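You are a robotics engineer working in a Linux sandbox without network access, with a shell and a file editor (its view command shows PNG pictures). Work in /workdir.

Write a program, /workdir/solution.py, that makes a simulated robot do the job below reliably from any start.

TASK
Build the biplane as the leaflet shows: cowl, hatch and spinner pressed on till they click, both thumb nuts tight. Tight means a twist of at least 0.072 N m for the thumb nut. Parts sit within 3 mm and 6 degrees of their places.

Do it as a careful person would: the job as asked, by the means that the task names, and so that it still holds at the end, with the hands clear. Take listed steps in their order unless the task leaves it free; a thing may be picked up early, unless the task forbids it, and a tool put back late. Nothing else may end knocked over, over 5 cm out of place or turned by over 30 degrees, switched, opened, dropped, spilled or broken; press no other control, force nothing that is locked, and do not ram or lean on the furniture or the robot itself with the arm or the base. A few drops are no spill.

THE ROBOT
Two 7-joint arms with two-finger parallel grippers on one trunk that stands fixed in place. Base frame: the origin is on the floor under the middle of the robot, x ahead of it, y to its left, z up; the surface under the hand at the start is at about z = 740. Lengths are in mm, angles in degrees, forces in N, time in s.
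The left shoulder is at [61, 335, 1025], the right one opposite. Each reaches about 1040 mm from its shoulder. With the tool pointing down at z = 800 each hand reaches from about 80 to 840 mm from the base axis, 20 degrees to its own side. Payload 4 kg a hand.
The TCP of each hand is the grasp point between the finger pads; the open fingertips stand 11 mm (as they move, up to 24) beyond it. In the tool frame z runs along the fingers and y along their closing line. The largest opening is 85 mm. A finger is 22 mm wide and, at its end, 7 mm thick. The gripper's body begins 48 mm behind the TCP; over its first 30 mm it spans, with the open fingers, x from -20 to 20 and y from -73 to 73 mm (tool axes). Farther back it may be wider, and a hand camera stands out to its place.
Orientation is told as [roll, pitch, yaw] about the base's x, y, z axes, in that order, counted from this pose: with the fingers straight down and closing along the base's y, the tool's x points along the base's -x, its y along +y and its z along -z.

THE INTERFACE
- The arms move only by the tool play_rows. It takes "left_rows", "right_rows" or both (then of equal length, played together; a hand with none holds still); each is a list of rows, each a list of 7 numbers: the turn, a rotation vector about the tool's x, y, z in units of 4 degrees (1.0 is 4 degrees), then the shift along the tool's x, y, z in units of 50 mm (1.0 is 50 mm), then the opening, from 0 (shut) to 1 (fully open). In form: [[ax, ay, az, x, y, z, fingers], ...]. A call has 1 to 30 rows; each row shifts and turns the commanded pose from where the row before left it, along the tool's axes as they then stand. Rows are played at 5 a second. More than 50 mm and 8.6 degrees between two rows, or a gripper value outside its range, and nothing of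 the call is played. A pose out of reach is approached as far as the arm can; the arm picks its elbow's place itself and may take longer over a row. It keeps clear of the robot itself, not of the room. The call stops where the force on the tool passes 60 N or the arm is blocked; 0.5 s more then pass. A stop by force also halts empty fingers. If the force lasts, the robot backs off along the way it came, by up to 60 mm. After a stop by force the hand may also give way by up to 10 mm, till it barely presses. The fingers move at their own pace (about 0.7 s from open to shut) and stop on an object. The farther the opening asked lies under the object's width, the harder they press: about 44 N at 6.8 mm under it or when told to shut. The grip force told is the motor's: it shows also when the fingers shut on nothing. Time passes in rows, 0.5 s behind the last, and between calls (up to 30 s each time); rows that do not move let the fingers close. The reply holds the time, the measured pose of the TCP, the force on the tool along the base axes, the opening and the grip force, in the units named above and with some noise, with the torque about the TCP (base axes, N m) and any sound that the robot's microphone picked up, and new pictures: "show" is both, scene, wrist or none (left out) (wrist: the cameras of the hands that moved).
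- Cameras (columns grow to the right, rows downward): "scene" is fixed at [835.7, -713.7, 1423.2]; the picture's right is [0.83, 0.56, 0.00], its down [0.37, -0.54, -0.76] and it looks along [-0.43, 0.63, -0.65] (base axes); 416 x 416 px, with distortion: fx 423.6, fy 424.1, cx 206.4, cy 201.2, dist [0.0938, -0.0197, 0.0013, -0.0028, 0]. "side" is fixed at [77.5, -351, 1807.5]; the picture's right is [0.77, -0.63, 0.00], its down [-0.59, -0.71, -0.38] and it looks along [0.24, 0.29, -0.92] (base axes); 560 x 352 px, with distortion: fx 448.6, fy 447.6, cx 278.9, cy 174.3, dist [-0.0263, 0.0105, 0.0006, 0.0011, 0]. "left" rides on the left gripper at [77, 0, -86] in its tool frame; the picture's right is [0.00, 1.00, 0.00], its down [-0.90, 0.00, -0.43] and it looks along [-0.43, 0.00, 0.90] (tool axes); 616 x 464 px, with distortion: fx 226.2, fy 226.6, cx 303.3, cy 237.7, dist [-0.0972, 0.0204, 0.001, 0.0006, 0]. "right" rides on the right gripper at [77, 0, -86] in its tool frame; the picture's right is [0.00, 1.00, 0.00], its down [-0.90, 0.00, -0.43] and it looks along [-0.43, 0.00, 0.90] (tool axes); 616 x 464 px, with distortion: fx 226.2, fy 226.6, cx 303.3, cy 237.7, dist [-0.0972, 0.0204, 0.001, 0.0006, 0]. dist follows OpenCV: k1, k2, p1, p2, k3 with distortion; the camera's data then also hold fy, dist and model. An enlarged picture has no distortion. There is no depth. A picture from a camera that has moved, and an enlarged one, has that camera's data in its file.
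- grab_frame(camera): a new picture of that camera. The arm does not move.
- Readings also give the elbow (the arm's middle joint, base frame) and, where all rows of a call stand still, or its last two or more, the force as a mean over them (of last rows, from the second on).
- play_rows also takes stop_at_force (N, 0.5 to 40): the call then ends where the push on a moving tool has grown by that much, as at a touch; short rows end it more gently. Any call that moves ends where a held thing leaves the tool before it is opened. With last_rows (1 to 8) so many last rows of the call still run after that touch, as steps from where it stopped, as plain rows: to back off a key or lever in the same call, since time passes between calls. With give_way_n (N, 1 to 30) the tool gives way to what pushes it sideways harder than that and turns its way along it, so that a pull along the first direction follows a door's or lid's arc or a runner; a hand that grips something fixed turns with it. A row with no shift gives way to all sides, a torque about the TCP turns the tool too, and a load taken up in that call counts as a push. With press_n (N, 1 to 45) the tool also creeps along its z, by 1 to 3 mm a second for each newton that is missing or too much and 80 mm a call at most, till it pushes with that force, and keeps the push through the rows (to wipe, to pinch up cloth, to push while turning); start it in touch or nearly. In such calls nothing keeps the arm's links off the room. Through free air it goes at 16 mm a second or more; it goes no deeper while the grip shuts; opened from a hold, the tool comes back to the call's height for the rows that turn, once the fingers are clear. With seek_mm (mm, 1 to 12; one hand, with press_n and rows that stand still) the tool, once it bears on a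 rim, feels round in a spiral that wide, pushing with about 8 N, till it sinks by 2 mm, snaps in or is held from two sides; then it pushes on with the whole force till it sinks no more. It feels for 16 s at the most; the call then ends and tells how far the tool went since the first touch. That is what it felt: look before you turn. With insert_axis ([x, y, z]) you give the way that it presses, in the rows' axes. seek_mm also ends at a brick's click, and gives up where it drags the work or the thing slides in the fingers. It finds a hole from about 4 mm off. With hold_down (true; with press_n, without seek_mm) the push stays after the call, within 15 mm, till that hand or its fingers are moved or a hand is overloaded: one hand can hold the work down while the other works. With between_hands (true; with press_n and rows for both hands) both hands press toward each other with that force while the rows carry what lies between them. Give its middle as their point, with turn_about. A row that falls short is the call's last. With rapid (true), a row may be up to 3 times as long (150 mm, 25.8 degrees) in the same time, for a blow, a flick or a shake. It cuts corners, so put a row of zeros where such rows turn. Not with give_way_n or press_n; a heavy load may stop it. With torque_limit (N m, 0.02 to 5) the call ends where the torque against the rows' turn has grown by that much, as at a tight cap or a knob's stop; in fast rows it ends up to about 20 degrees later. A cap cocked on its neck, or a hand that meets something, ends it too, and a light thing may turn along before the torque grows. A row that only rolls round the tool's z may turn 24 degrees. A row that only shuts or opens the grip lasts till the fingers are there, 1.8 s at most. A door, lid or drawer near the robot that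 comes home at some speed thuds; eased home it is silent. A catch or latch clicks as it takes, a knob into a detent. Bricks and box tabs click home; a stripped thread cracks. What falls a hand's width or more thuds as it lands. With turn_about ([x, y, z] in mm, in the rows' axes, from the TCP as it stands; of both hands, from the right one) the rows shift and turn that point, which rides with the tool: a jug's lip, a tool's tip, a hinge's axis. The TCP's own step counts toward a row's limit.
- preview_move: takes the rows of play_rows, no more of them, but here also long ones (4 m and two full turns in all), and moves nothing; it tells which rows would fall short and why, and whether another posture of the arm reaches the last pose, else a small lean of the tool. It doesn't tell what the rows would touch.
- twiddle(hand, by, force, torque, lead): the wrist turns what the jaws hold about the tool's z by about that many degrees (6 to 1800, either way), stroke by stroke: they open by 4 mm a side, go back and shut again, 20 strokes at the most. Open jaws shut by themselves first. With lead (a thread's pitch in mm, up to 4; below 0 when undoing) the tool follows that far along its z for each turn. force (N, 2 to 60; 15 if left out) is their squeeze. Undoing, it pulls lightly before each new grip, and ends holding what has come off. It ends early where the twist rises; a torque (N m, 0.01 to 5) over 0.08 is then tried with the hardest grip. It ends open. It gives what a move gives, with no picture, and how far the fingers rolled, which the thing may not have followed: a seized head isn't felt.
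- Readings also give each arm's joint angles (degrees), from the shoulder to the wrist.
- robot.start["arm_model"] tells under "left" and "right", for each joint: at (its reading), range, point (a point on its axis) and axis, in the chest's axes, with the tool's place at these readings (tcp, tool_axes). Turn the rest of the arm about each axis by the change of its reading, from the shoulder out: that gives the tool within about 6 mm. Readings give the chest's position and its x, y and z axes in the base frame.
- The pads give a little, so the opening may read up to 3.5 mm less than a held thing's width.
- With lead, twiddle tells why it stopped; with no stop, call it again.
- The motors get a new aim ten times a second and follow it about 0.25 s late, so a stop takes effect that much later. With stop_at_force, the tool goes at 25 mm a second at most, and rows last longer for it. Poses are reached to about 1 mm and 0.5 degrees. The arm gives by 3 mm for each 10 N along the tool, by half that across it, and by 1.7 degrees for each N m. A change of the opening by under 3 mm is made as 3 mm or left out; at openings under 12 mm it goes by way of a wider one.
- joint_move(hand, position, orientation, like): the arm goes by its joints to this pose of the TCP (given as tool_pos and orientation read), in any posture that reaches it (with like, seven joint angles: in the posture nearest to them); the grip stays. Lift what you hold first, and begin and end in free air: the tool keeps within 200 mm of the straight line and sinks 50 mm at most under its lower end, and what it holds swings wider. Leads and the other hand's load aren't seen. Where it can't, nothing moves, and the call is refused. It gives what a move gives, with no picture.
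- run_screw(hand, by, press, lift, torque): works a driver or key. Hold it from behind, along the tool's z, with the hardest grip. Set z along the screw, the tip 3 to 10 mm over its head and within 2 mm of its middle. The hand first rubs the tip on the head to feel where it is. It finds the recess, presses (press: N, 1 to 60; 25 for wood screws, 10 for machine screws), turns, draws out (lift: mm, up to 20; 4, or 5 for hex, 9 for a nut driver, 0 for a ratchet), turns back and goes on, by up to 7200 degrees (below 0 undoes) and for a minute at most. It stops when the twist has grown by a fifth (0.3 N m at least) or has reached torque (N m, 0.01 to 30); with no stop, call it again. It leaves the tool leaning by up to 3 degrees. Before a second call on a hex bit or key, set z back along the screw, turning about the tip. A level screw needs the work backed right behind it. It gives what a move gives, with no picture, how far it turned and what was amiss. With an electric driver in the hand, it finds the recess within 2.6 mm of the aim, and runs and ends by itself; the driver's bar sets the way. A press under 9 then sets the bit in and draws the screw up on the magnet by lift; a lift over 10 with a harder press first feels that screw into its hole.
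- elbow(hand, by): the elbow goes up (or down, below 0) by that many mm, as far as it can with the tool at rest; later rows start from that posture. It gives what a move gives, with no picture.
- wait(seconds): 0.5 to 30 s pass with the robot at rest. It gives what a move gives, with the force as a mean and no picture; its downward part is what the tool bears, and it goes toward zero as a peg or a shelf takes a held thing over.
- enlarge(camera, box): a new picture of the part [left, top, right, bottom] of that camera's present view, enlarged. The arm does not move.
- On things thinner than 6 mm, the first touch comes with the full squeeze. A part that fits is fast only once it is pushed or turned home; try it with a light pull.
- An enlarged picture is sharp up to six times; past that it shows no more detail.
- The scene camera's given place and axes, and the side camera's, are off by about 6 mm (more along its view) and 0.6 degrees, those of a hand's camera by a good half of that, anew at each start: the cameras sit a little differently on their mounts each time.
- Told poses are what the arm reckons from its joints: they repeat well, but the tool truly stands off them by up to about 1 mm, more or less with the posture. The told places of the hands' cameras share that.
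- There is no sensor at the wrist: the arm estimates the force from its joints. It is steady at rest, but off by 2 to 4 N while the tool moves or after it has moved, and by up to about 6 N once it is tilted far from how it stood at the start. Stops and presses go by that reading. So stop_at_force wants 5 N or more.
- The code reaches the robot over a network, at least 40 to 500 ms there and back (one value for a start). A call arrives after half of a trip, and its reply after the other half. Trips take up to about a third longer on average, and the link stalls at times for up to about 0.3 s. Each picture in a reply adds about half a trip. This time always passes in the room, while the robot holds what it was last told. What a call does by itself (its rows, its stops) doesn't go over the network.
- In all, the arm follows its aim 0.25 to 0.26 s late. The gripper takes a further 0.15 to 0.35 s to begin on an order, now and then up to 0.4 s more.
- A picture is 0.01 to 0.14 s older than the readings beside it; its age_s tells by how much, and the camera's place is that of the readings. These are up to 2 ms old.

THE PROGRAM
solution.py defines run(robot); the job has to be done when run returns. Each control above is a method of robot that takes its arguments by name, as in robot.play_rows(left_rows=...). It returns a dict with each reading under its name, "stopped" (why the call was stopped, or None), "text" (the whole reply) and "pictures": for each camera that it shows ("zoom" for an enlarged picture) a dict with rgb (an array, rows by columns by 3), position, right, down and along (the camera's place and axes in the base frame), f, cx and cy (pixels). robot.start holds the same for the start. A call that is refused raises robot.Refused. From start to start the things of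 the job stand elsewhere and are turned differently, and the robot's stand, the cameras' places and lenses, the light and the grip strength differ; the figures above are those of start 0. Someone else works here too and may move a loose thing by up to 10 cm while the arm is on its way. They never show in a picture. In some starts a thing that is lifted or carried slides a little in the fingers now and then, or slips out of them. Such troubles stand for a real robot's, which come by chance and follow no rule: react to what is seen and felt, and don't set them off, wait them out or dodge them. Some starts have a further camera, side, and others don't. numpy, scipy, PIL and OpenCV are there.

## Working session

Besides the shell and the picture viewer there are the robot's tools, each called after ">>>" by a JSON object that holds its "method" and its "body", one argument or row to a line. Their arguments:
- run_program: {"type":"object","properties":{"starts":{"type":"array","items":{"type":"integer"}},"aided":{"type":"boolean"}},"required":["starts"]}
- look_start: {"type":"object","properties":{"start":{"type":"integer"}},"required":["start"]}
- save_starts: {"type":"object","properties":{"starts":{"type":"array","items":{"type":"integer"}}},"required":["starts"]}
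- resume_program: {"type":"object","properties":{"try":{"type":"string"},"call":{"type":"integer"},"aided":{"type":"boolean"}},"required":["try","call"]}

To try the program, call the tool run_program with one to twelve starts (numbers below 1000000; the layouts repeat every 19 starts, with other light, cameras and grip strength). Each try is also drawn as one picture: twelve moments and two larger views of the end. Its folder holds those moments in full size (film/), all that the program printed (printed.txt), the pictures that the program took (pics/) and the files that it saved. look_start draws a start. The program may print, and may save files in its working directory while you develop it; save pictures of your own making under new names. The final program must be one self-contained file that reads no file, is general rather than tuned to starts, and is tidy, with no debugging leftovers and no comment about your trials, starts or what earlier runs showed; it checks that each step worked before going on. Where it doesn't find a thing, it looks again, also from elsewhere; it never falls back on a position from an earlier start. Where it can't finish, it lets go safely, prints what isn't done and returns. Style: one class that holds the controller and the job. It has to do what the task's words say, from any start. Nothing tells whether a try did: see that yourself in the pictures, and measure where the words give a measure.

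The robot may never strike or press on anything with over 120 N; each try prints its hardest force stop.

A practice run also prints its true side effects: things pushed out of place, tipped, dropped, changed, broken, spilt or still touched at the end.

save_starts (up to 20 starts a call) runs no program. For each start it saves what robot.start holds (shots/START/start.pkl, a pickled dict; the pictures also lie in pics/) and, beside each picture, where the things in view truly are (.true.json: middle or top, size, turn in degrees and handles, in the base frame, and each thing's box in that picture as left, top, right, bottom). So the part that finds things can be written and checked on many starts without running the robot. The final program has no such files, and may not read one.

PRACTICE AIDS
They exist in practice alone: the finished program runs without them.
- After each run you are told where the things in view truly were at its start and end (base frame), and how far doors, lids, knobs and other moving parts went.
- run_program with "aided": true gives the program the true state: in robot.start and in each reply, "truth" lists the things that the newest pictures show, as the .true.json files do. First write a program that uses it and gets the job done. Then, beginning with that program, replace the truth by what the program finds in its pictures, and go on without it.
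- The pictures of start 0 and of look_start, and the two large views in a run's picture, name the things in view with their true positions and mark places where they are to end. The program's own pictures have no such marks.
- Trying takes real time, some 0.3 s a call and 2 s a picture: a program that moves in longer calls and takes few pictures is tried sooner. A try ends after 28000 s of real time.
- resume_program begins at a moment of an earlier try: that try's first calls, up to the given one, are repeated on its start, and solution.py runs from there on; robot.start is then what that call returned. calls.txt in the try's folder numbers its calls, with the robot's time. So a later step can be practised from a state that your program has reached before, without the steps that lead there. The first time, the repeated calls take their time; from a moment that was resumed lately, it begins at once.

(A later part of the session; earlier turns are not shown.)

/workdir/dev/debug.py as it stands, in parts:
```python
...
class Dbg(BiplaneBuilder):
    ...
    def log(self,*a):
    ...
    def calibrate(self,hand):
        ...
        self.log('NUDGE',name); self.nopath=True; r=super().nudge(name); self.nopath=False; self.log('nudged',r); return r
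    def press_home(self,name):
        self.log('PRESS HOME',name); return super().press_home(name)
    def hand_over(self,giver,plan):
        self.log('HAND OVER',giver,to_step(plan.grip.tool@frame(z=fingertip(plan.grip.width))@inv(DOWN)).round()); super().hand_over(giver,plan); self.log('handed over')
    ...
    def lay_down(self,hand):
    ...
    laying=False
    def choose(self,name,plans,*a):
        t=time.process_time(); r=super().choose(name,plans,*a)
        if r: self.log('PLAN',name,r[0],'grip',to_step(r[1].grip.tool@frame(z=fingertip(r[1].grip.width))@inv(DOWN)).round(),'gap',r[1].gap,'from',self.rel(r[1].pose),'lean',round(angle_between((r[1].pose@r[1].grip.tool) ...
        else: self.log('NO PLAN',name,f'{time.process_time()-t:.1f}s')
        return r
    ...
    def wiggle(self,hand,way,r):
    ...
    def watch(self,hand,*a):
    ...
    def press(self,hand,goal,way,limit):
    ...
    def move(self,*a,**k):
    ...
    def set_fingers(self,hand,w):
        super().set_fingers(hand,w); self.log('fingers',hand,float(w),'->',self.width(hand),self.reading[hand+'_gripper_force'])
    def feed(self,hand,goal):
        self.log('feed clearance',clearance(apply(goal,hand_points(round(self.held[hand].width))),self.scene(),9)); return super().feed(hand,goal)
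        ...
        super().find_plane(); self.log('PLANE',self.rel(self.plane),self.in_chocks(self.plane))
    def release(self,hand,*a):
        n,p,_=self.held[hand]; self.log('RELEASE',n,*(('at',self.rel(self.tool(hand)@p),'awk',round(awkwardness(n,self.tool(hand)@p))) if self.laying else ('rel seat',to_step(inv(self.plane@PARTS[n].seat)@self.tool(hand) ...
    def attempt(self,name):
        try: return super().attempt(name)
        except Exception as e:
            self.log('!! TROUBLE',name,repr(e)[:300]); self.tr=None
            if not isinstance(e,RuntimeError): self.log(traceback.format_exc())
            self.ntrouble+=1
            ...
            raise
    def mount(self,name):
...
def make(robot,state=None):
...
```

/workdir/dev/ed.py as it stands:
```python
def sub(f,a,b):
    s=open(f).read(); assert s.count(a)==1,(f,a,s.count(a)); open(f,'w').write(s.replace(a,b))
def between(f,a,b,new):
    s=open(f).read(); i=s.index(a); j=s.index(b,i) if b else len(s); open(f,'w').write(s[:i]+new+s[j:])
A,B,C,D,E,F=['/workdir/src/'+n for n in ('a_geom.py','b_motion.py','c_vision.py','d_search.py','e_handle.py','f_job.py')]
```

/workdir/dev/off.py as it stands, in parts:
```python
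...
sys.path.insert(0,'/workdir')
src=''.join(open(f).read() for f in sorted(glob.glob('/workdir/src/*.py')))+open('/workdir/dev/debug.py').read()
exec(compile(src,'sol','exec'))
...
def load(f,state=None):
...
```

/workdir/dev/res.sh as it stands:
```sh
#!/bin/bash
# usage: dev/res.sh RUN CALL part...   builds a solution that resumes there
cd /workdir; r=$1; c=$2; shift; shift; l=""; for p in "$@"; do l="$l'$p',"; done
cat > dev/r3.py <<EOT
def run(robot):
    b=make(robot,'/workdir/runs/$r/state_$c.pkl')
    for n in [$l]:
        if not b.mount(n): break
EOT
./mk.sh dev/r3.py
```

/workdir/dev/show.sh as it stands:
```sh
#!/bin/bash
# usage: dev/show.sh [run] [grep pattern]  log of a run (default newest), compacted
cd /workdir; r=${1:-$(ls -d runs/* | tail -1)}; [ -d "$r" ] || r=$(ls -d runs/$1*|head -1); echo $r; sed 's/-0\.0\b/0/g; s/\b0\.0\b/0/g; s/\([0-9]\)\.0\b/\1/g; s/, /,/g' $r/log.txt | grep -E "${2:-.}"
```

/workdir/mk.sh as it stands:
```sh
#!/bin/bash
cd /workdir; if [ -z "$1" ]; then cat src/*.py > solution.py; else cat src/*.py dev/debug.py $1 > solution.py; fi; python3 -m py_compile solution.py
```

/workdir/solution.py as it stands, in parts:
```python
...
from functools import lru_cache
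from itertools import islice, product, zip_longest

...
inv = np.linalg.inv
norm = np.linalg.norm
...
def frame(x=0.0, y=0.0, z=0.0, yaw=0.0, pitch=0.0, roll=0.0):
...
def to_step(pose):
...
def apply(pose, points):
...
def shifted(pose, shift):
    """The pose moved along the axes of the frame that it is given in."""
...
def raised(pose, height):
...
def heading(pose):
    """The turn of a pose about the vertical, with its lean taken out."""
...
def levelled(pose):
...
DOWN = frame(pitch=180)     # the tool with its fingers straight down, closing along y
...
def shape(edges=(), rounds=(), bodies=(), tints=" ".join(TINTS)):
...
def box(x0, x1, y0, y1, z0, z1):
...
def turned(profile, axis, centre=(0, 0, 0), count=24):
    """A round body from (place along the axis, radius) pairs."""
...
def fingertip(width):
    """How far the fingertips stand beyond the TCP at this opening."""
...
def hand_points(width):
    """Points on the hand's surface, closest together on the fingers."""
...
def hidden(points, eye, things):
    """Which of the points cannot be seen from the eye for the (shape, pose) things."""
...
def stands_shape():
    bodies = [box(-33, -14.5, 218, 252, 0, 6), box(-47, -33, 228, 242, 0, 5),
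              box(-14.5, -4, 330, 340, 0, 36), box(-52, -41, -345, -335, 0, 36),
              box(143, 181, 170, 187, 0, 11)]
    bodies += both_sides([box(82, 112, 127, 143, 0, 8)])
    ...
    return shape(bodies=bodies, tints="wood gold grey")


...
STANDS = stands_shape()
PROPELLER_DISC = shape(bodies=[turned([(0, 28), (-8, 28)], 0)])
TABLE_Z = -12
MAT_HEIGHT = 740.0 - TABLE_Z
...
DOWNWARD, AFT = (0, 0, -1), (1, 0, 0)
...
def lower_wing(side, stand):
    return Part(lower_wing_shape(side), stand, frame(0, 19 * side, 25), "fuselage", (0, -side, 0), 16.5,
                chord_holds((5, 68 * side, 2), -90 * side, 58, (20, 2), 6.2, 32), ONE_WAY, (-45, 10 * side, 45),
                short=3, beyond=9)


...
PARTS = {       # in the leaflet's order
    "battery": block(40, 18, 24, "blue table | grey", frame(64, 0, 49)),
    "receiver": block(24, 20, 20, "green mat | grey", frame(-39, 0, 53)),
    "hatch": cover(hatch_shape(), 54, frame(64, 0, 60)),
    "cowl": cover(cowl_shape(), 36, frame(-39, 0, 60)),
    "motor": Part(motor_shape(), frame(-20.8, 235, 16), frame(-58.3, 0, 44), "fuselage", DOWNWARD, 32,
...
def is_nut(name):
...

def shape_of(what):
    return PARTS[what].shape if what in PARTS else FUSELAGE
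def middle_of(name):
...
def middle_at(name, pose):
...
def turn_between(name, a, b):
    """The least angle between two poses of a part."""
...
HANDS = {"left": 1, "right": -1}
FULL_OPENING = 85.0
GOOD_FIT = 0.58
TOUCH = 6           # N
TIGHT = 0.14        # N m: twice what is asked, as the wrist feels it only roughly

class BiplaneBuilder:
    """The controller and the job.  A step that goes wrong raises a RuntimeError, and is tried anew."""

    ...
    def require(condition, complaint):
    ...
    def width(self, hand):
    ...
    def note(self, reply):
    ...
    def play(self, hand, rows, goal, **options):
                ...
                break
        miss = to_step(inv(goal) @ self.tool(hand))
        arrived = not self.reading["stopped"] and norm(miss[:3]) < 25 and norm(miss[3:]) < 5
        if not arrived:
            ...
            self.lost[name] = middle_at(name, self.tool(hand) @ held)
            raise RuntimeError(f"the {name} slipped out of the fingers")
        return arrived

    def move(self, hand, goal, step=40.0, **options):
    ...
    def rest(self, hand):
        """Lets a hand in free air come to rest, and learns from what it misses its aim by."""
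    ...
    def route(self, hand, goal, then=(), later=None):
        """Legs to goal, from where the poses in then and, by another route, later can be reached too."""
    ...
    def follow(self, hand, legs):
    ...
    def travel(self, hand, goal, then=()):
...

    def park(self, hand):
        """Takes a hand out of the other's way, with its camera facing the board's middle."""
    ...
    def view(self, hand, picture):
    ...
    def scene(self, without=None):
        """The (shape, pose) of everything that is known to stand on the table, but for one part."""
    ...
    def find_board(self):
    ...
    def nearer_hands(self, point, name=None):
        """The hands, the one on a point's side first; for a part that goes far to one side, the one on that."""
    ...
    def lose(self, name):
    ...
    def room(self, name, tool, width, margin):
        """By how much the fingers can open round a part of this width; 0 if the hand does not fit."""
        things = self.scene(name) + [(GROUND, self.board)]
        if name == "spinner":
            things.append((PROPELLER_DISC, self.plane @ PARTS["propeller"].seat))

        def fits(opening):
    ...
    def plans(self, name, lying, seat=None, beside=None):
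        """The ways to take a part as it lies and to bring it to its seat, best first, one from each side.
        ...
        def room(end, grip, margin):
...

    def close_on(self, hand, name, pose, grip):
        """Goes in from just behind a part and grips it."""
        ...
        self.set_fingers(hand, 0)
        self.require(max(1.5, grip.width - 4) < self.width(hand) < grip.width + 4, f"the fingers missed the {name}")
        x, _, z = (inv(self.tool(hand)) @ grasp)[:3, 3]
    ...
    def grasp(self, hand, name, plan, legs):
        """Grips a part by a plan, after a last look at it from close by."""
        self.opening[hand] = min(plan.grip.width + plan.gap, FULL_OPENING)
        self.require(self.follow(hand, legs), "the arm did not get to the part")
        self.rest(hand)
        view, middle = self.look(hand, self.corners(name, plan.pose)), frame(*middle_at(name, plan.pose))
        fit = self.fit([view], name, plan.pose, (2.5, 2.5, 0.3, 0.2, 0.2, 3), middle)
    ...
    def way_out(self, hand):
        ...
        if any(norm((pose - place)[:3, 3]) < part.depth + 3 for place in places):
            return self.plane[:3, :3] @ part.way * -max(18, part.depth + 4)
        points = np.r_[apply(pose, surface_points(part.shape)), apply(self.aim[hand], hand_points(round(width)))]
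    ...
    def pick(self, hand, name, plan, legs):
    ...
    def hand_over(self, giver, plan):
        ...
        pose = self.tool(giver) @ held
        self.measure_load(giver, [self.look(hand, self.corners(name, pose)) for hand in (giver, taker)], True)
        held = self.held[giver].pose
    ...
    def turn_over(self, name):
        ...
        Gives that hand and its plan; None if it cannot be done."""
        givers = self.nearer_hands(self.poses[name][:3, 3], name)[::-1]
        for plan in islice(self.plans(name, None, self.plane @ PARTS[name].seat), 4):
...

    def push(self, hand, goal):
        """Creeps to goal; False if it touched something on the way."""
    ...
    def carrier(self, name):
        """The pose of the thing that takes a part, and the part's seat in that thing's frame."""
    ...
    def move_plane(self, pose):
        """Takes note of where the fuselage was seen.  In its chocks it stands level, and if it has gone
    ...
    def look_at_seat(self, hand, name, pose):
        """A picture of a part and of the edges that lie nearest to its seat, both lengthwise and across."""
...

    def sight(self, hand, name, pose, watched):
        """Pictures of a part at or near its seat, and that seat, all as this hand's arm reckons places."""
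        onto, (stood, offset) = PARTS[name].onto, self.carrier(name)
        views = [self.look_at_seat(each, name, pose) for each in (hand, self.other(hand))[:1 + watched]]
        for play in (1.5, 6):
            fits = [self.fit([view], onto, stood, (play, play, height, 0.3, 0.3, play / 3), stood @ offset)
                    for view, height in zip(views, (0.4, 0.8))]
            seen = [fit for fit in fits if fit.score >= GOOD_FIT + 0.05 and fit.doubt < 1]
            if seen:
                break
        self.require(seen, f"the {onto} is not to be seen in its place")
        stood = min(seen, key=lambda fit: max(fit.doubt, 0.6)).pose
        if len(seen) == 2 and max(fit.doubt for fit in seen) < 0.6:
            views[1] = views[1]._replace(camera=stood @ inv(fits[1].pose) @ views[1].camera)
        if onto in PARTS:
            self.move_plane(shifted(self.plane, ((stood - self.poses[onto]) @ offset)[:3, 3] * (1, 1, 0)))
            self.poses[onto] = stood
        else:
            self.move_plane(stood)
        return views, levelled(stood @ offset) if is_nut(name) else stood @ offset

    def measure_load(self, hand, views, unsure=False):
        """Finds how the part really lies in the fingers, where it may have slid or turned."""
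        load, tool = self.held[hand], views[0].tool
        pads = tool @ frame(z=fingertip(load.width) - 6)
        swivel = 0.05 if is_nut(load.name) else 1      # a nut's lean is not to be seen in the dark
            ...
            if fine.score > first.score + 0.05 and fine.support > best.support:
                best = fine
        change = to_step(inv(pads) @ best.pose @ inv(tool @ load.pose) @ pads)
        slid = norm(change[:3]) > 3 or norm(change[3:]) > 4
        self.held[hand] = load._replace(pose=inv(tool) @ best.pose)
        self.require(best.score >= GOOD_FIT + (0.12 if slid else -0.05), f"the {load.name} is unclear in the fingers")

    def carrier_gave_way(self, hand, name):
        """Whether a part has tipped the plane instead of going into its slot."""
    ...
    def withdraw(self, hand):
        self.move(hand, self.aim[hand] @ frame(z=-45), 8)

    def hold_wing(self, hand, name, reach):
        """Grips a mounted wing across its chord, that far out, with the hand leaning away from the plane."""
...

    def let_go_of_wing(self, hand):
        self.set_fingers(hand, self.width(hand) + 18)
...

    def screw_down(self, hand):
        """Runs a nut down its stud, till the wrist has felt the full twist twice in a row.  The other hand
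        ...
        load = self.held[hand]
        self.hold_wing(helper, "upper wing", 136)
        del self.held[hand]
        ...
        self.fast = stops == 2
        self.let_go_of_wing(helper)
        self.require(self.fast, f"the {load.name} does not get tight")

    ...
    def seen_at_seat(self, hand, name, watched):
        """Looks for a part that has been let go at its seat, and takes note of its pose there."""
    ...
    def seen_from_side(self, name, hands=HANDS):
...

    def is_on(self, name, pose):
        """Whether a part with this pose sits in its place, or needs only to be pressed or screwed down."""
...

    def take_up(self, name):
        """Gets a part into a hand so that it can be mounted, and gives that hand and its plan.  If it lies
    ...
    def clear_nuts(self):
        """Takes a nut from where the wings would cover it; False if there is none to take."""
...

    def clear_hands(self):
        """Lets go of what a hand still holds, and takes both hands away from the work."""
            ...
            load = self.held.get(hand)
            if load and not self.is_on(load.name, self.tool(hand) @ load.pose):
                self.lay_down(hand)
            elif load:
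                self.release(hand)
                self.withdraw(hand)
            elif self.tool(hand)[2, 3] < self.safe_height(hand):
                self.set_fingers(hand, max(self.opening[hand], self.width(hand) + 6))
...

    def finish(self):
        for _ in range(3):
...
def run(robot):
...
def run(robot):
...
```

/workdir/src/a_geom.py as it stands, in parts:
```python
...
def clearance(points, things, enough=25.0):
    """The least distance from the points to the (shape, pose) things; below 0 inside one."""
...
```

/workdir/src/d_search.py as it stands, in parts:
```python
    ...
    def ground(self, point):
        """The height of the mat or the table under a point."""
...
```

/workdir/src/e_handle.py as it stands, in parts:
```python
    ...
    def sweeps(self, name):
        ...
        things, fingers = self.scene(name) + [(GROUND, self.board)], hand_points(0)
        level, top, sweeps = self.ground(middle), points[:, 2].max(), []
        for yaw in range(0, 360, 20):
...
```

```bash
cd /workdir && cp -r src src_033 && cat > /tmp/p1.py <<'EOF'
exec(open('/workdir/dev/ed.py').read())
# --- geometry
sub(A,"from itertools import islice, product, zip_longest","from itertools import islice, product")
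sub(A,"PROPELLER_DISC = shape(bodies=[turned([(0, 28), (-8, 28)], 0)])\n","")
sub(A,"""              box(-14.5, -4, 330, 340, 0, 36), box(-52, -41, -345, -335, 0, 36),
              box(143, 181, 170, 187, 0, 11)]""","""              box(-14.5, -4, 330, 340, 0, 36), box(-30, -14.5, 333, 337, 28, 32),
              box(-52, -41, -345, -335, 0, 36), box(-60, -52, -342, -338, 28, 32), box(143, 181, 170, 187, 0, 11)]""")
sub(A,"frame(0, 19 * side, 25)","frame(0, 19 * side, 25.7)")
sub(A,"short=3, beyond=9)","short=1.8, beyond=9)")
sub(A,'''def shape_of(what):''','''def has_entered(name, short):
    """Whether a part that is so far short of its seat is well inside it.  Sideways the plane has more play."""
    return short < PARTS[name].depth - (5 if PARTS[name].way == DOWNWARD else 8)


def shape_of(what):''')
sub(A,'''TIGHT = 0.14        # N m: twice what is asked, as the wrist feels it only roughly
''','''TIGHT = 0.14        # N m: twice what is asked, as the wrist feels it only roughly
USUAL_POSTURE = [0, 25, 0, 90, 0, 70, 0]

''')
# --- motion
sub(B,'''            raise RuntimeError(f"the {name} slipped out of the fingers")
        return arrived''','''            raise RuntimeError(f"the {name} slipped out of the fingers")
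        self.require(options or not stopped or "held thing" in stopped, f"the {hand} arm was {stopped}")
        return arrived''')
sub(B,'''        miss = to_step(inv(goal) @ self.tool(hand))
        arrived = not self.reading["stopped"] and''','''        miss, stopped = to_step(inv(goal) @ self.tool(hand)), self.reading["stopped"]
        arrived = not stopped and''')
between(B,"    def park(self, hand):",None,'''    def wound_up(self, hand):
        """Whether an arm has got into a posture in which its joints are soon at their ends."""
        first, second, third, _, fifth = self.reading[hand + "_joint angles"][:5]
        return abs(first) > 85 or second < 0 or max(abs(third), abs(fifth)) > 125

    def park(self, hand, unwind=False):
        """Takes a hand out of the other's way, with its camera facing the board's middle, and its arm back to
        the usual posture if need be."""
        side, height = HANDS[hand], self.board[2, 3] + 280
        place = frame(440, self.board[1, 3] / 2 + side * 440, height)
        there = norm((self.aim[hand] - place)[:3, 3]) < 20 or any(
            self.travel(hand, place @ frame(yaw=yaw) @ DOWN) for yaw in (-side * 90, heading(self.aim[hand] @ DOWN)))
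        if unwind or not there or self.wound_up(hand):
            self.move(hand, raised(self.aim[hand], max(0, height - self.aim[hand][2, 3])))
            self.note(self.robot.joint_move(hand=hand, position=place[:3, 3].tolist(), orientation=[0, 0, -side * 90],
                                            like=USUAL_POSTURE))
            self.aim[hand] = self.tool(hand)

''')
# --- handling
sub(E,'''        if name == "spinner":
            things.append((PROPELLER_DISC, self.plane @ PARTS["propeller"].seat))
''','')
between(E,"    def choose(self","    def close_on(",'''    def behind(self, tool, width):
        """The nearest pose behind this one from which the hand can go straight up."""
        poses = [tool @ frame(z=-back) for back in (45, 75, 110)]
        points = hand_points(min(round(width) + 6, FULL_OPENING)) + (0, 0, 4)
        return next((pose for pose in poses if not hidden(apply(pose, points), (0, 0, 1e6), self.scene()).any()),
                    poses[0])

    def choose(self, name, plans, hands=None):
        """The first plan that an arm can follow, with that hand and its route; None if there is none."""
        hands = hands or self.nearer_hands(self.poses[name][:3, 3], name)
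        for hand in filter(self.wound_up, hands):
            self.park(hand)
        while batch := list(islice(plans, 8)):
            for hand, plan in product(hands, batch):
                self.park(self.other(hand))
                grasp = plan.pose @ plan.grip.tool
                later = None if plan.target is None else self.deepest(name, plan.target @ plan.grip.tool)
                legs = self.route(hand, self.behind(grasp, plan.grip.width + plan.gap), [grasp], later)
                if legs:
                    return hand, plan, legs
        return None

    def approach(self, hand, plan, legs):
        self.opening[hand] = min(plan.grip.width + plan.gap, FULL_OPENING)
        legs = legs + [(plan.pose @ plan.grip.tool @ frame(z=-45), None)]
        self.require(self.follow(hand, legs), "the arm did not get to the part")
        self.rest(hand)

''')
sub(E,'''        self.require(max(1.5, grip.width - 4) < self.width(hand) < grip.width + 4, f"the fingers missed the {name}")''',
'''        self.require(max(1.5, grip.width - 4) < self.width(hand) < grip.width + min(4, 1 + grip.width / 8),
                     f"the fingers missed the {name}")''')
sub(E,'''        self.opening[hand] = min(plan.grip.width + plan.gap, FULL_OPENING)
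        self.require(self.follow(hand, legs), "the arm did not get to the part")
        self.rest(hand)
        view, middle''','''        self.approach(hand, plan, legs)
        view, middle''')
sub(E,"for hand in (giver, taker)], True)","for hand in (taker, giver)], True)")
between(E,"        givers = self.nearer_hands(","    # -----",'''        lying, targets = self.poses[name], list(islice(self.plans(name, None, self.plane @ PARTS[name].seat), 4))
        for taker, plan in product(self.nearer_hands(lying[:3, 3], name), targets):
            giver = self.other(taker)
            self.park(giver)
            if self.route(taker, self.deepest(name, plan.target @ plan.grip.tool)):
                choice = self.choose(name, self.plans(name, lying, beside=plan.grip), [giver])
                if choice:
                    self.pick(giver, name, *choice[1:])
                    self.hand_over(giver, plan)
                    return taker, plan
        return None

''')
sub(E,'''    def push(self, hand, goal):''','''    def way_in(self, name):
        return self.plane[:3, :3] @ PARTS[name].way

    def deepest(self, name, goal):
        """Where the push that brings a part to goal aims."""
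        return shifted(goal, self.way_in(name) * PARTS[name].beyond)

    def push(self, hand, goal):''')
sub(E,"return self.plane[:3, :3] @ part.way * -max(18, part.depth + 4)","return self.way_in(name) * -max(18, part.depth + 4)")
between(E,"    def sight(self","        if onto in PARTS:\n            self.move_plane(shifted",'''    def sight(self, hand, name, pose, watched):
        """Pictures of a part at or near its seat, the more telling one first, and that seat, all as this hand's
        arm reckons places."""
        onto, (stood, offset) = PARTS[name].onto, self.carrier(name)
        views = [self.look_at_seat(each, name, pose) for each in (hand, self.other(hand))[:1 + watched]]

        def fit(view, guess, play):
            spread = play, play, 0.4 if view.hand == hand else 0.8, 0.3, 0.3, play / 3
            return self.fit([view], onto, guess, spread, guess @ offset)

        for play in (1.5, 6):
            fits = [fit(view, stood, play) for view in views]
            seen = [each for each in fits if each.score >= GOOD_FIT + 0.05 and each.doubt < 1]
            if seen:
                break
        self.require(seen, f"the {onto} is not to be seen in its place")
        best = min(seen, key=lambda each: max(each.doubt, 0.6))
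        fits = [each if each is best else fit(view, best.pose, 1.2) for view, each in zip(views, fits)]
        poses = [each.pose if each.score >= GOOD_FIT else best.pose for each in fits]
        stood = poses[0]
        views = [view._replace(camera=stood @ inv(each) @ view.camera) for view, each in zip(views, poses)]
''')
sub(E,"        return views, levelled(stood @ offset) if is_nut(name) else stood @ offset",
"        seat = levelled(stood @ offset) if is_nut(name) else stood @ offset\n        return views if best is fits[0] else views[::-1], seat")
sub(E,"        load, tool = self.held[hand], views[0].tool\n","        load, tool = self.held[hand], next(view.tool for view in views if view.hand == hand)\n")
sub(E,'''                best = fine
        change =''','''                best = fine
        if views[0].hand != hand:       # its place is then wanted as the other camera has it
            other = self.fit(views[:1], load.name, best.pose, (1, 1, 1, 0.05, 0.05, 0.05), pads)
            best = best._replace(pose=other.pose) if other.score >= GOOD_FIT + 0.05 else best
        change =''')
between(E,"    def feed(self","    def release(self",'''    def drive_home(self, hand, goal):
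        """Pushes the part in, feeling its way where it sticks, and gives how far it stays short of goal."""
        name = self.held[hand].name
        part, way, left = PARTS[name], self.way_in(name), np.inf
        self.rest(hand)
        self.clicked = False
        for _ in range(6):
            self.push(hand, self.deepest(name, goal))
            before, left = left, (goal - self.tool(hand))[:3, 3] @ way
            if left < part.short or left > before - 1 or part.way[1] and not has_entered(name, left):
                break
            self.wiggle(hand, way, 1.6 if left > part.depth - 3 else 1.3 if part.click else 0.6)
        if part.click and (left < part.short or self.clicked):
            self.press(hand, goal, way, part.click)
            left = min(left, (goal - self.tool(hand))[:3, 3] @ way)
        self.move(hand, shifted(goal, -way * left), 5)
        return left

    def feed(self, hand, goal):
        """Puts the part in from just before its seat; False if it did not enter.  What has entered is not
        pulled out again, as the plane might come along."""
        name = self.held[hand].name
        part = PARTS[name]
        for distance in (5, 2):
            self.rest(hand)
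            self.move(hand, shifted(goal, -self.way_in(name) * (part.depth + distance)), 2)
        left = self.drive_home(hand, goal)
        entered = left < part.short or has_entered(name, left)
        return self.fast or entered and not (part.beyond < 0 and self.carrier_gave_way(hand, name))

    def insert(self, hand, plan):
        """Lines the part up by both cameras and puts it in; if it does not go, anew and a little aside."""
        name = self.held[hand].name
        part, way = PARTS[name], self.way_in(name)
        turn, goal = inv(self.plane @ part.seat) @ plan.target, plan.target @ inv(self.held[hand].pose)
        lookout = shifted(goal, self.plane[:3, :3] @ part.aside - way * (part.depth + 12))
        if not self.travel(hand, lookout, [self.deepest(name, goal)]):
            self.park(hand, True)
            self.require(self.travel(hand, lookout), "the arm did not get to the plane")
        watched = self.watch(self.other(hand), name, lookout @ self.held[hand].pose, plan.target)
        across = self.plane[:3, [axis for axis in (2, 0, 1) if not part.way[axis]]]
        for size, aside in product((1.1, 2.2), ((0, 0), (1, 0), (-1, 0), (0, 1), (0, -1))):
            self.rest(hand)
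            views, seat = self.sight(hand, name, self.tool(hand) @ self.held[hand].pose, watched)
            self.measure_load(hand, views)
            goal = shifted(seat @ turn @ inv(self.held[hand].pose), across @ aside * size)
            self.require(self.room(name, goal, self.held[hand].width, -1 - size * any(aside)),
                         f"the {name} lies askew in the fingers")
            hover = shifted(goal, -way * (part.depth + 8))
            above = raised(hover, max(0, lookout[2, 3] - hover[2, 3]))
            self.require(self.follow(hand, [(above, None), (hover, None)]), "the arm did not get to the seat")
            if self.feed(hand, goal):
                return watched
            self.move(hand, hover, 3)
            self.follow(hand, [(above, None), (lookout, None)])
        raise RuntimeError(f"the {name} does not go home")

''')
sub(E,'''        self.move(hand, self.aim[hand] @ frame(z=-45), 8)
''','''        self.move(hand, self.behind(self.aim[hand], self.width(hand)), 8)
''')
between(E,"    def let_go_of_wing(","    def screw_down(",'''    def straighten(self, name):
        """Holds a mounted strut upright and stirs it, so that its tab finds its slot in the upper wing."""
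        choice = self.choose(name, self.plans(name, self.plane @ PARTS[name].seat))
        self.require(choice, f"no hand can get at the {name}")
        hand, plan, legs = choice
        self.approach(hand, plan, legs)
        self.close_on(hand, name, plan.pose, plan.grip)
        self.wiggle(hand, self.plane[:3, 2], 1.6)
        self.move(hand, plan.pose @ plan.grip.tool)
        self.release(hand)
        self.withdraw(hand)

''')
sub(E,"        self.let_go_of_wing(helper)\n","        self.set_fingers(helper, self.width(helper) + 18)\n        self.withdraw(helper)\n")
between(E,"    def hold_wing(","    def straighten(",'''    def hold_plane(self, hand):
        """Grips the upper wing across its chord, near its tip, with the hand leaning away from the plane."""
        side, chord = HANDS[hand], PARTS["upper wing"].holds[0].width
        self.opening[hand] = chord + 18
        for lean in (45, 52, 38):
            tool = self.poses["upper wing"] @ frame(5, side * 136, 2, -90 * side, -lean) @ DOWN
            tool = tool @ frame(z=9 - fingertip(chord))
            if self.room("upper wing", tool, chord, 2) and self.travel(hand, tool @ frame(z=-45), [tool]):
                self.require(self.move(hand, tool, 4, stop_at_force=8), "the fingers met the upper wing")
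                self.set_fingers(hand, 0)
                self.require(abs(self.width(hand) - chord) < 4, "the fingers missed the upper wing")
                return
        raise RuntimeError(f"the {hand} hand cannot get at the upper wing")

''')
sub(E,'self.hold_wing(helper, "upper wing", 136)','self.hold_plane(helper)')
# --- job
between(F,"    def is_on(self","    def take_up(",'''    def misplacement(self, name, pose):
        """How far a part with this pose lies short of its seat, how far off it otherwise, and how much turned."""
        stood, offset = self.carrier(name)
        shift = middle_at(name, inv(stood @ offset) @ pose) - middle_of(name)
        short = max(0, -shift @ PARTS[name].way)
        return short, norm(shift + np.multiply(PARTS[name].way, short)), turn_between(name, stood @ offset, pose)

    def is_on(self, name, pose):
        short, off, turn = self.misplacement(name, pose)
        return np.hypot(short, off) < 3 and turn < 5

    def is_caught(self, name, pose):
        """Whether a part has entered its seat, but has yet to be pushed, clicked or screwed home."""
        part, (short, off, turn) = PARTS[name], self.misplacement(name, pose)
        loose = not self.fast and (part.click or is_nut(name) or short > part.short)
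        return loose and (short < part.short + 1 or has_entered(name, short)) and off < 3 and turn < 9

    def settle_upper_wing(self):
        """Makes sure that both struts' tabs are in the upper wing's slots."""
        for allowed in (1.9, 2.5, 2.8, 2.8, 2.8):
            error = inv(self.plane @ PARTS["upper wing"].seat) @ self.poses["upper wing"]
            gap, hand = max((apply(error, (0, 108 * side, 0))[2], each) for each, side in HANDS.items())
            if not allowed < gap < 10:
                break
            self.straighten(hand + " strut")
            self.require(self.seen_from_side("upper wing", (hand, self.other(hand))), "the upper wing is not seen")
        self.require(gap < 2.8, "a strut is not in its slot in the upper wing")

    def check_seat(self, name, hand, watched, again):
        """Makes sure that a part sits in its place.  What has clicked or got tight is there, even unseen, and
        what has been pushed home again needs only to be seen there."""
        if not (hand and self.seen_at_seat(hand, name, watched) or self.seen_from_side(name) or self.fast):
            self.lose(name)
            raise RuntimeError(f"the {name} is not to be seen on the plane")
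        if name == "upper wing":
            self.settle_upper_wing()
        pose = self.poses[name]
        home = again and (not PARTS[name].click or self.misplacement(name, pose)[0] < 1)
        self.require(home or not self.is_caught(name, pose), f"the {name} is not home yet")
        self.require(self.fast or self.is_on(name, pose), f"the {name} does not sit in its place")

''')
between(F,"    def attempt(self","    def clear_hands(",'''    def grip_in_place(self, name):
        choice = self.choose(name, self.plans(name, self.poses[name], self.plane @ PARTS[name].seat))
        self.require(choice, f"no hand can get at the {name}")
        self.grasp(choice[0], name, *choice[1:])
        return choice[0]

    def attempt(self, name):
        """One go at a part, from wherever an earlier one has left it."""
        if "wing" in name and self.clear_nuts():
            return
        hand, watched, pose = None, False, self.poses[name]
        caught = self.is_caught(name, pose)
        if caught:
            hand = self.grip_in_place(name)
            if not is_nut(name):
                self.drive_home(hand, shifted(self.aim[hand], self.way_in(name) * self.misplacement(name, pose)[0]))
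        elif not (self.fast or self.is_on(name, pose)):
            taken = self.take_up(name)
            if not taken:
                return
            hand, watched = taken[0], self.insert(*taken)
        if hand:
            (self.screw_down if is_nut(name) else self.release)(hand)
            self.withdraw(hand)
        self.check_seat(name, hand, watched and not is_nut(name), caught)
        self.mounted.append(name)

''')
sub(F,'''            if load and not self.is_on(load.name, self.tool(hand) @ load.pose):
                self.lay_down(hand)
            elif load:
                self.release(hand)
                self.withdraw(hand)
''','''            if load and any(test(load.name, self.tool(hand) @ load.pose) for test in (self.is_on, self.is_caught)):
                self.release(hand)
                self.withdraw(hand)
            elif load:
                self.lay_down(hand)
''')
between(F,"    def finish(self","def run(",'''    def prepare(self):
        """Finds the board and how the cameras sit on the hands."""
        self.require(self.find_board(), "the board is not to be found")
        self.require(all(self.calibrate(hand) for hand in HANDS), "the fuselage is not to be made out")

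    def persist(self, step):
        """Tries a step up to three times; False if it never worked."""
        for _ in range(3):
            try:
                step()
                return True
            except (RuntimeError, self.robot.Refused) as trouble:
                print(f"{step.__name__}: {trouble}")
        return False

    def build(self):
        if self.persist(self.prepare):
            for name in PARTS:
                if not self.mount(name):
                    break
            self.persist(self.clear_hands)
        left = [name for name in PARTS if name not in self.mounted]
        print("Not done: " + ", ".join(left) if left else "The biplane is built.")


''')
# --- debug
G='/workdir/dev/debug.py'
sub(G,'''    def press_home(self,name):
        self.log('PRESS HOME',name); return super().press_home(name)
''','''    def straighten(self,name):
        self.log('STRAIGHTEN',name); return super().straighten(name)
    def grip_in_place(self,name):
        self.log('GRIP IN PLACE',name,np.array(self.misplacement(name,self.poses[name]))); return super().grip_in_place(name)
    def park(self,hand,unwind=False):
        if unwind or self.wound_up(hand): self.log('UNWIND',hand,unwind,self.reading[hand+'_joint angles'])
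        return super().park(hand,unwind)
''')
EOF
python3 /tmp/p1.py && ./mk.sh && awk 'length>120' solution.py; python3 -m pyflakes solution.py 2>/dev/null; dev/res.sh 033_start138 613 "upper wing"
```

```text
            if min(clearance(points + way * far, things) for far in range(8, 41, 8)) < clearance(points, things, 0) - 0.5:
```

```bash
cd /workdir && python3 - <<'EOF'
exec(open('/workdir/dev/ed.py').read())
sub(E,"""            if min(clearance(points + way * far, things) for far in range(8, 41, 8)) < clearance(points, things, 0) - 0.5:
""","""            if min(clearance(points + way * far, things) for far in range(8, 41, 8)) < touching - 0.5:
""")
sub(E,"        level, top, sweeps = self.ground(middle), points[:, 2].max(), []","        level, top, touching, sweeps = self.ground(middle), points[:, 2].max(), clearance(points, things, 0), []")
EOF
cat > dev/r4.py <<'EOF'
def run(robot):
    s=int(os.getcwd().split('start')[-1])
    r,c,names={138:('033_start138',613,['upper wing']),139:('033_start139',720,['upper wing'])}[s]
    b=make(robot,f'/workdir/runs/{r}/state_{c}.pkl')
    for n in names:
        if not b.mount(n): break
EOF
./mk.sh dev/r4.py; grep -n "MOUNT\|CHECKP" runs/033_start135/log.txt | head -12;  grep -n "MOUNT\|CHECKP" runs/033_start144/log.txt | tail -4
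```

```text
13:[66s c47] CHECKPOINT before battery call 47 real 70 cpu 3
14:[66s c47] ==== MOUNT battery
42:[223s c141] CHECKPOINT before receiver call 141 real 264 cpu 33
43:[223s c141] ==== MOUNT receiver
69:[275s c174] CHECKPOINT before hatch call 174 real 306 cpu 37
70:[275s c174] ==== MOUNT hatch
88:[330s c212] CHECKPOINT before cowl call 212 real 340 cpu 40
89:[330s c212] ==== MOUNT cowl
107:[391s c249] CHECKPOINT before motor call 249 real 399 cpu 50
108:[391s c249] ==== MOUNT motor
183:[1309s c760] CHECKPOINT end call 760 real 1043 cpu 233
208:[1008s c548] ==== MOUNT tailplane
224:[1066s c581] CHECKPOINT before fin call 581 real 1047 cpu 210
225:[1066s c581] ==== MOUNT fin
341:[1795s c1309] CHECKPOINT end call 1309 real 1411 cpu 255
```

>>> {"method": "resume_program", "body": {
  "try": "033_start139",
  "call": 720
}}

```text
start 139: the program ran to its end; ended at 2050 s after 405 calls; force stops 0; side effects: none; picture: runs/036_start139/film.png
truly, at the start (base frame, mm): lower wing middle [643.0, 331.0, 768.0], turned -90.0 degrees; lower wing middle [563.0, -261.0, 768.0], turned -90.0 degrees; wing strut middle [576.0, 170.0, 799.0], turned -90.0 degrees; wing strut middle [576.0, -100.0, 799.0], turned -90.0 degrees; upper wing middle [643.0, -205.0, 768.0], turned -90.0 degrees; tailplane middle [564.0, 340.0, 766.0], turned -90.0 degrees; tail fin middle [646.0, 214.0, 781.0], turned -90.0 degrees; micro receiver middle [484.0, 351.0, 762.0], turned -180.0 degrees; two-cell battery middle [495.0, -244.0, 764.0], turned 165.0 degrees; nose motor middle [437.0, 270.0, 768.0], turned -90.0 degrees; small propeller middle [459.0, 370.0, 782.0], turned -90.0 degrees; thumb nut middle [531.0, -132.0, 758.0], turned 178.0 degrees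; thumb nut middle [577.0, -146.0, 758.0], turned 142.0 degrees; top cowl middle [338.0, -45.0, 761.0], turned 53.0 degrees; canopy hatch middle [366.0, -197.0, 766.0], turned -116.0 degrees; spinner cone middle [419.0, -305.0, 781.0], turned -90.0 degrees
truly, at the end (base frame, mm): lower wing middle [484.0, 115.0, 778.0], turned -90.0 degrees; lower wing middle [484.0, -46.0, 777.0], turned -90.0 degrees; wing strut middle [478.0, 149.0, 820.0], turned -91.0 degrees; wing strut middle [479.0, -80.0, 819.0], turned -91.0 degrees; upper wing middle [483.0, 35.0, 870.0], turned -89.0 degrees; tailplane middle [642.0, 36.0, 814.0], turned -89.0 degrees; tail fin middle [647.0, 36.0, 834.0], turned -90.0 degrees; micro receiver middle [440.0, 35.0, 815.0], turned 90.0 degrees; two-cell battery middle [543.0, 36.0, 813.0], turned -90.0 degrees; nose motor middle [399.0, 35.0, 796.0], turned -90.0 degrees; small propeller middle [387.0, 35.0, 795.0], turned -90.0 degrees; thumb nut middle [399.0, -184.0, 758.0], turned 179.0 degrees; thumb nut middle [577.0, -146.0, 758.0], turned 142.0 degrees; top cowl middle [440.0, 35.0, 821.0], turned 90.0 degrees; canopy hatch middle [543.0, 35.0, 826.0], turned 90.0 degrees; spinner cone middle [374.0, 35.0, 795.0], turned -90.0 degrees
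upper wing: the fingers met something on their way to the left strut
upper wing: the fingers met something on their way to the left strut
upper wing: a strut is not in its slot in the upper wing
```

```bash
cd /workdir; dev/show.sh | cut -c1-200 | head -70
```

```text
runs/036_start139
[1254s c720] CHECKPOINT before upper wing call 720 real 381 cpu 1
[1254s c720] ==== MOUNT upper wing
[1258s c724] PLAN upper wing right grip [5,0,-4,0,0,90] gap 16 from [159,-240,12,0,0,0] lean 0 to [-1.5,2.6,112,0,0,0.7] 1.1s
[1264s c727] fit1 upper wing 1.00 doubt 0.09 d [0.6,0.3,0.6,0.1,0,0]
[1271s c730] fingers right 0 -> 58.1 23.7
[1281s c735] watch True [-61,202,248] [-0.1,-21.6,-89.8]
[1282s c738] fit2 fuselage 0.95 doubt 0.16 d [1.1,-0.9,0,0,0,-0.2]
[1282s c738] fit3 fuselage 0.93 doubt 0.58 d [1,1.1,-0.2,0.1,0,-0.1]
[1282s c738] fit4 fuselage 0.93 doubt 0.55 d [0,1.6,-0.5,0.1,0,0.1]
[1282s c738] fit5 upper wing 0.98 doubt 0.10 d [0.4,0.2,-1,-1.1,0,-0.1]
[1285s c739] feed clearance 9
[1297s c746] push stopped left [-0.6,-0.4,-6] dF [0,1,3] w 57.7
[1298s c747] RELEASE upper wing rel seat [0.7,0.5,2,0,-0.1,0.1]
[1300s c748] fingers right 68.1 -> 68.2 0
[1304s c752] fit6 fuselage 0.81 doubt 0.48 d [-0.1,0.1,0.1,0,-0.1,0]
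[1304s c752] fit7 fuselage 0.94 doubt 0.60 d [0.2,1.2,-0.8,0.1,0,0.1]
[1304s c752] fit8 fuselage 0.94 doubt 0.57 d [0.3,1.1,-0.9,0.1,0.1,0.2]
[1304s c752] fit9 upper wing 1.00 doubt 0.07 d [0.2,0.3,4.2,0,-0.1,0]
[1304s c752] STRAIGHTEN left strut
[1314s c755] PLAN left strut left grip [0,0,28,0,0,90] gap 16 from [-1.3,109.6,33,0,0,0.5] lean 0 to None 4.8s
[1326s c760] !! TROUBLE upper wing RuntimeError('the fingers met something on their way to the left strut')
[1329s c761] fingers left 42.3 -> 42.5 0.2
[1329s c761] !! PATH left -2.15 0 hand of 6
[1354s c773] fit10 fuselage 0.97 doubt 0.28 d [0.5,-1.6,1.6,-3.2,0.3,0.6]
[1354s c773] fit11 fuselage 0.98 doubt 0.28 d [0,-0.1,0.2,-0.1,0.1,0]
[1354s c773] PLANE [0.2,-0.1,1.8,-3.3,0.4,1.1] False
[1364s c777] fingers left 0 -> 37.8 23.4
[1364s c777] !! PATH left -0.78 7 hand of 8
[1366s c778] !! PATH left -5.11 2 hand of 3
[1373s c781] push stopped left [-4.3,-3.8,-3] dF [2,0,2] w 37.8
[1375s c782] fingers left 60 -> 60.5 0.1
[1394s c792] fit12 fuselage 0.82 doubt 0.19 d [-4.3,1.4,0.3,3,0.4,0.6]
[1394s c792] fit13 fuselage 0.82 doubt 0.19 d [-0.2,0.1,-0.2,0.1,-0.1,0]
[1394s c792] PLANE [-0.7,4.7,2.6,2.8,0.7,0.9] False
[1405s c796] fingers left 0 -> 37.8 24.1
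[1405s c796] !! PATH left -0.97 7 hand of 8
[1407s c797] !! PATH left -3.02 2 hand of 3
[1414s c800] push stopped left [-5.3,-4.5,-4.3] dF [1,0,2] w 37.8
[1416s c801] fingers left 60 -> 60.5 0.1
[1435s c811] fit14 fuselage 0.84 doubt 0.20 d [-5.3,1.2,-1.6,3,0.3,0.4]
[1435s c811] fit15 fuselage 0.79 doubt 0.20 d [-0.1,0.1,-0.1,0.1,0,0]
[1435s c811] PLANE [-0.5,4.9,2,2.8,0.6,0.8] False
[1458s c822] rec16 left nut 0.82 [-80.6,-218.7,-0.1,0,0.1,145] awk 0 1.3s
[1471s c830] rec17 right nut 0.83 [97.7,-180.8,0.1,-0.1,0.1,-119.5] awk 0 1.1s
[1478s c834] PLAN upper wing left grip [5,0,-4,0,0,90] gap 16 from [-0.2,1.9,116.2,0,-0.1,0.4] lean 0 to [0.7,-0.5,113.9,2.8,0.6,0.8] 0.4s
[1486s c837] fit18 upper wing 0.70 doubt 0.23 d [2,-0.2,0.3,0.4,0,0]
[1486s c837] fit19 upper wing 1.00 doubt 0.13 d [1.9,-3.6,-0.8,3,1,-0.6]
[1492s c840] fingers left 0 -> 58.1 24
[1492s c840] way out [0,-1,20]
[1502s c847] watch True [-124,-119,253] [0.2,-21.7,65.5]
[1503s c850] fit20 fuselage 0.96 doubt 0.15 d [0.7,-1,0.2,0.1,-0.1,-0.3]
[1503s c850] fit21 fuselage 0.94 doubt 0.30 d [-0.2,-1.7,0.6,0.4,0.3,-0.6]
[1503s c850] fit22 fuselage 0.94 doubt 0.29 d [-1,-0.7,0.4,0.4,0.4,-0.3]
[1503s c850] fit23 upper wing 0.99 doubt 0.07 d [0.6,0.6,1.3,0.1,0.5,0]
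[1506s c851] feed clearance 9
[1519s c858] push stopped left [0,0.1,-5.5] dF [0,-1,2] w 58.1
[1520s c859] RELEASE upper wing rel seat [0,0.1,1.5,-0.2,-0.1,-0.1]
[1522s c860] fingers left 68.1 -> 68.6 0
[1526s c864] fit24 fuselage 0.86 doubt 0.50 d [-0.6,0.1,0,0.1,0,0]
[1526s c864] fit25 fuselage 0.97 doubt 0.43 d [-0.5,-0.2,-0.2,0.2,0.3,-0.4]
[1526s c864] fit26 fuselage 0.97 doubt 0.42 d [0,-0.4,-0.2,0.2,0.3,-0.3]
[1526s c864] fit27 upper wing 1.00 doubt 0.05 d [1.2,-0.8,3.7,0.3,-0.4,0]
[1526s c864] STRAIGHTEN left strut
[1526s c864] UNWIND right False [106.1,28.4,107.2,119.4,-51.6,69.3,-93.9]
[1530s c867] PLAN left strut left grip [0,0,28,0,0,90] gap 16 from [-0.6,110.5,40.8,3,0.4,0.4] lean 3 to None 3.4s
[1530s c867] !! PATH left -0.37 4 hand of 5
[1541s c872] !! TROUBLE upper wing RuntimeError('the fingers met something on their way to the left strut')
[1543s c873] fingers left 36.8 -> 37.4 0.2
[1543s c873] !! PATH left -3 1 hand of 6
```

```bash
cd /workdir && grep -n "reach\|heard" runs/036_start139/log.txt | cut -c1-220 | head; ls runs/036_start139 | head -40; python3 dev/mont.py /tmp/m.jpg 2 1.0 runs/036_start139/f011_fuselage_0.jpg runs/036_start139/f011_fuselage_1.jpg runs/036_start139/f013_fuselage_0.jpg runs/036_start139/f013_fuselage_1.jpg
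```

```text
calls.txt
f001_upperwing.pkl
f001_upperwing_0.jpg
f002_fuselage.pkl
f002_fuselage_0.jpg
f003_fuselage.pkl
f003_fuselage_0.jpg
f004_fuselage.pkl
f004_fuselage_0.jpg
f005_upperwing.pkl
f005_upperwing_0.jpg
f005_upperwing_1.jpg
f006_fuselage.pkl
f006_fuselage_0.jpg
f007_fuselage.pkl
f007_fuselage_0.jpg
f008_fuselage.pkl
f008_fuselage_0.jpg
f009_upperwing.pkl
f009_upperwing_0.jpg
f009_upperwing_1.jpg
f010_fuselage.pkl
f010_fuselage_0.jpg
f010_fuselage_1.jpg
f011_fuselage.pkl
f011_fuselage_0.jpg
f011_fuselage_1.jpg
f012_fuselage.pkl
f012_fuselage_0.jpg
f012_fuselage_1.jpg
f013_fuselage.pkl
f013_fuselage_0.jpg
f013_fuselage_1.jpg
f014_fuselage.pkl
f014_fuselage_0.jpg
f014_fuselage_1.jpg
f015_fuselage.pkl
f015_fuselage_0.jpg
f015_fuselage_1.jpg
f016_Rleftnut.pkl
```

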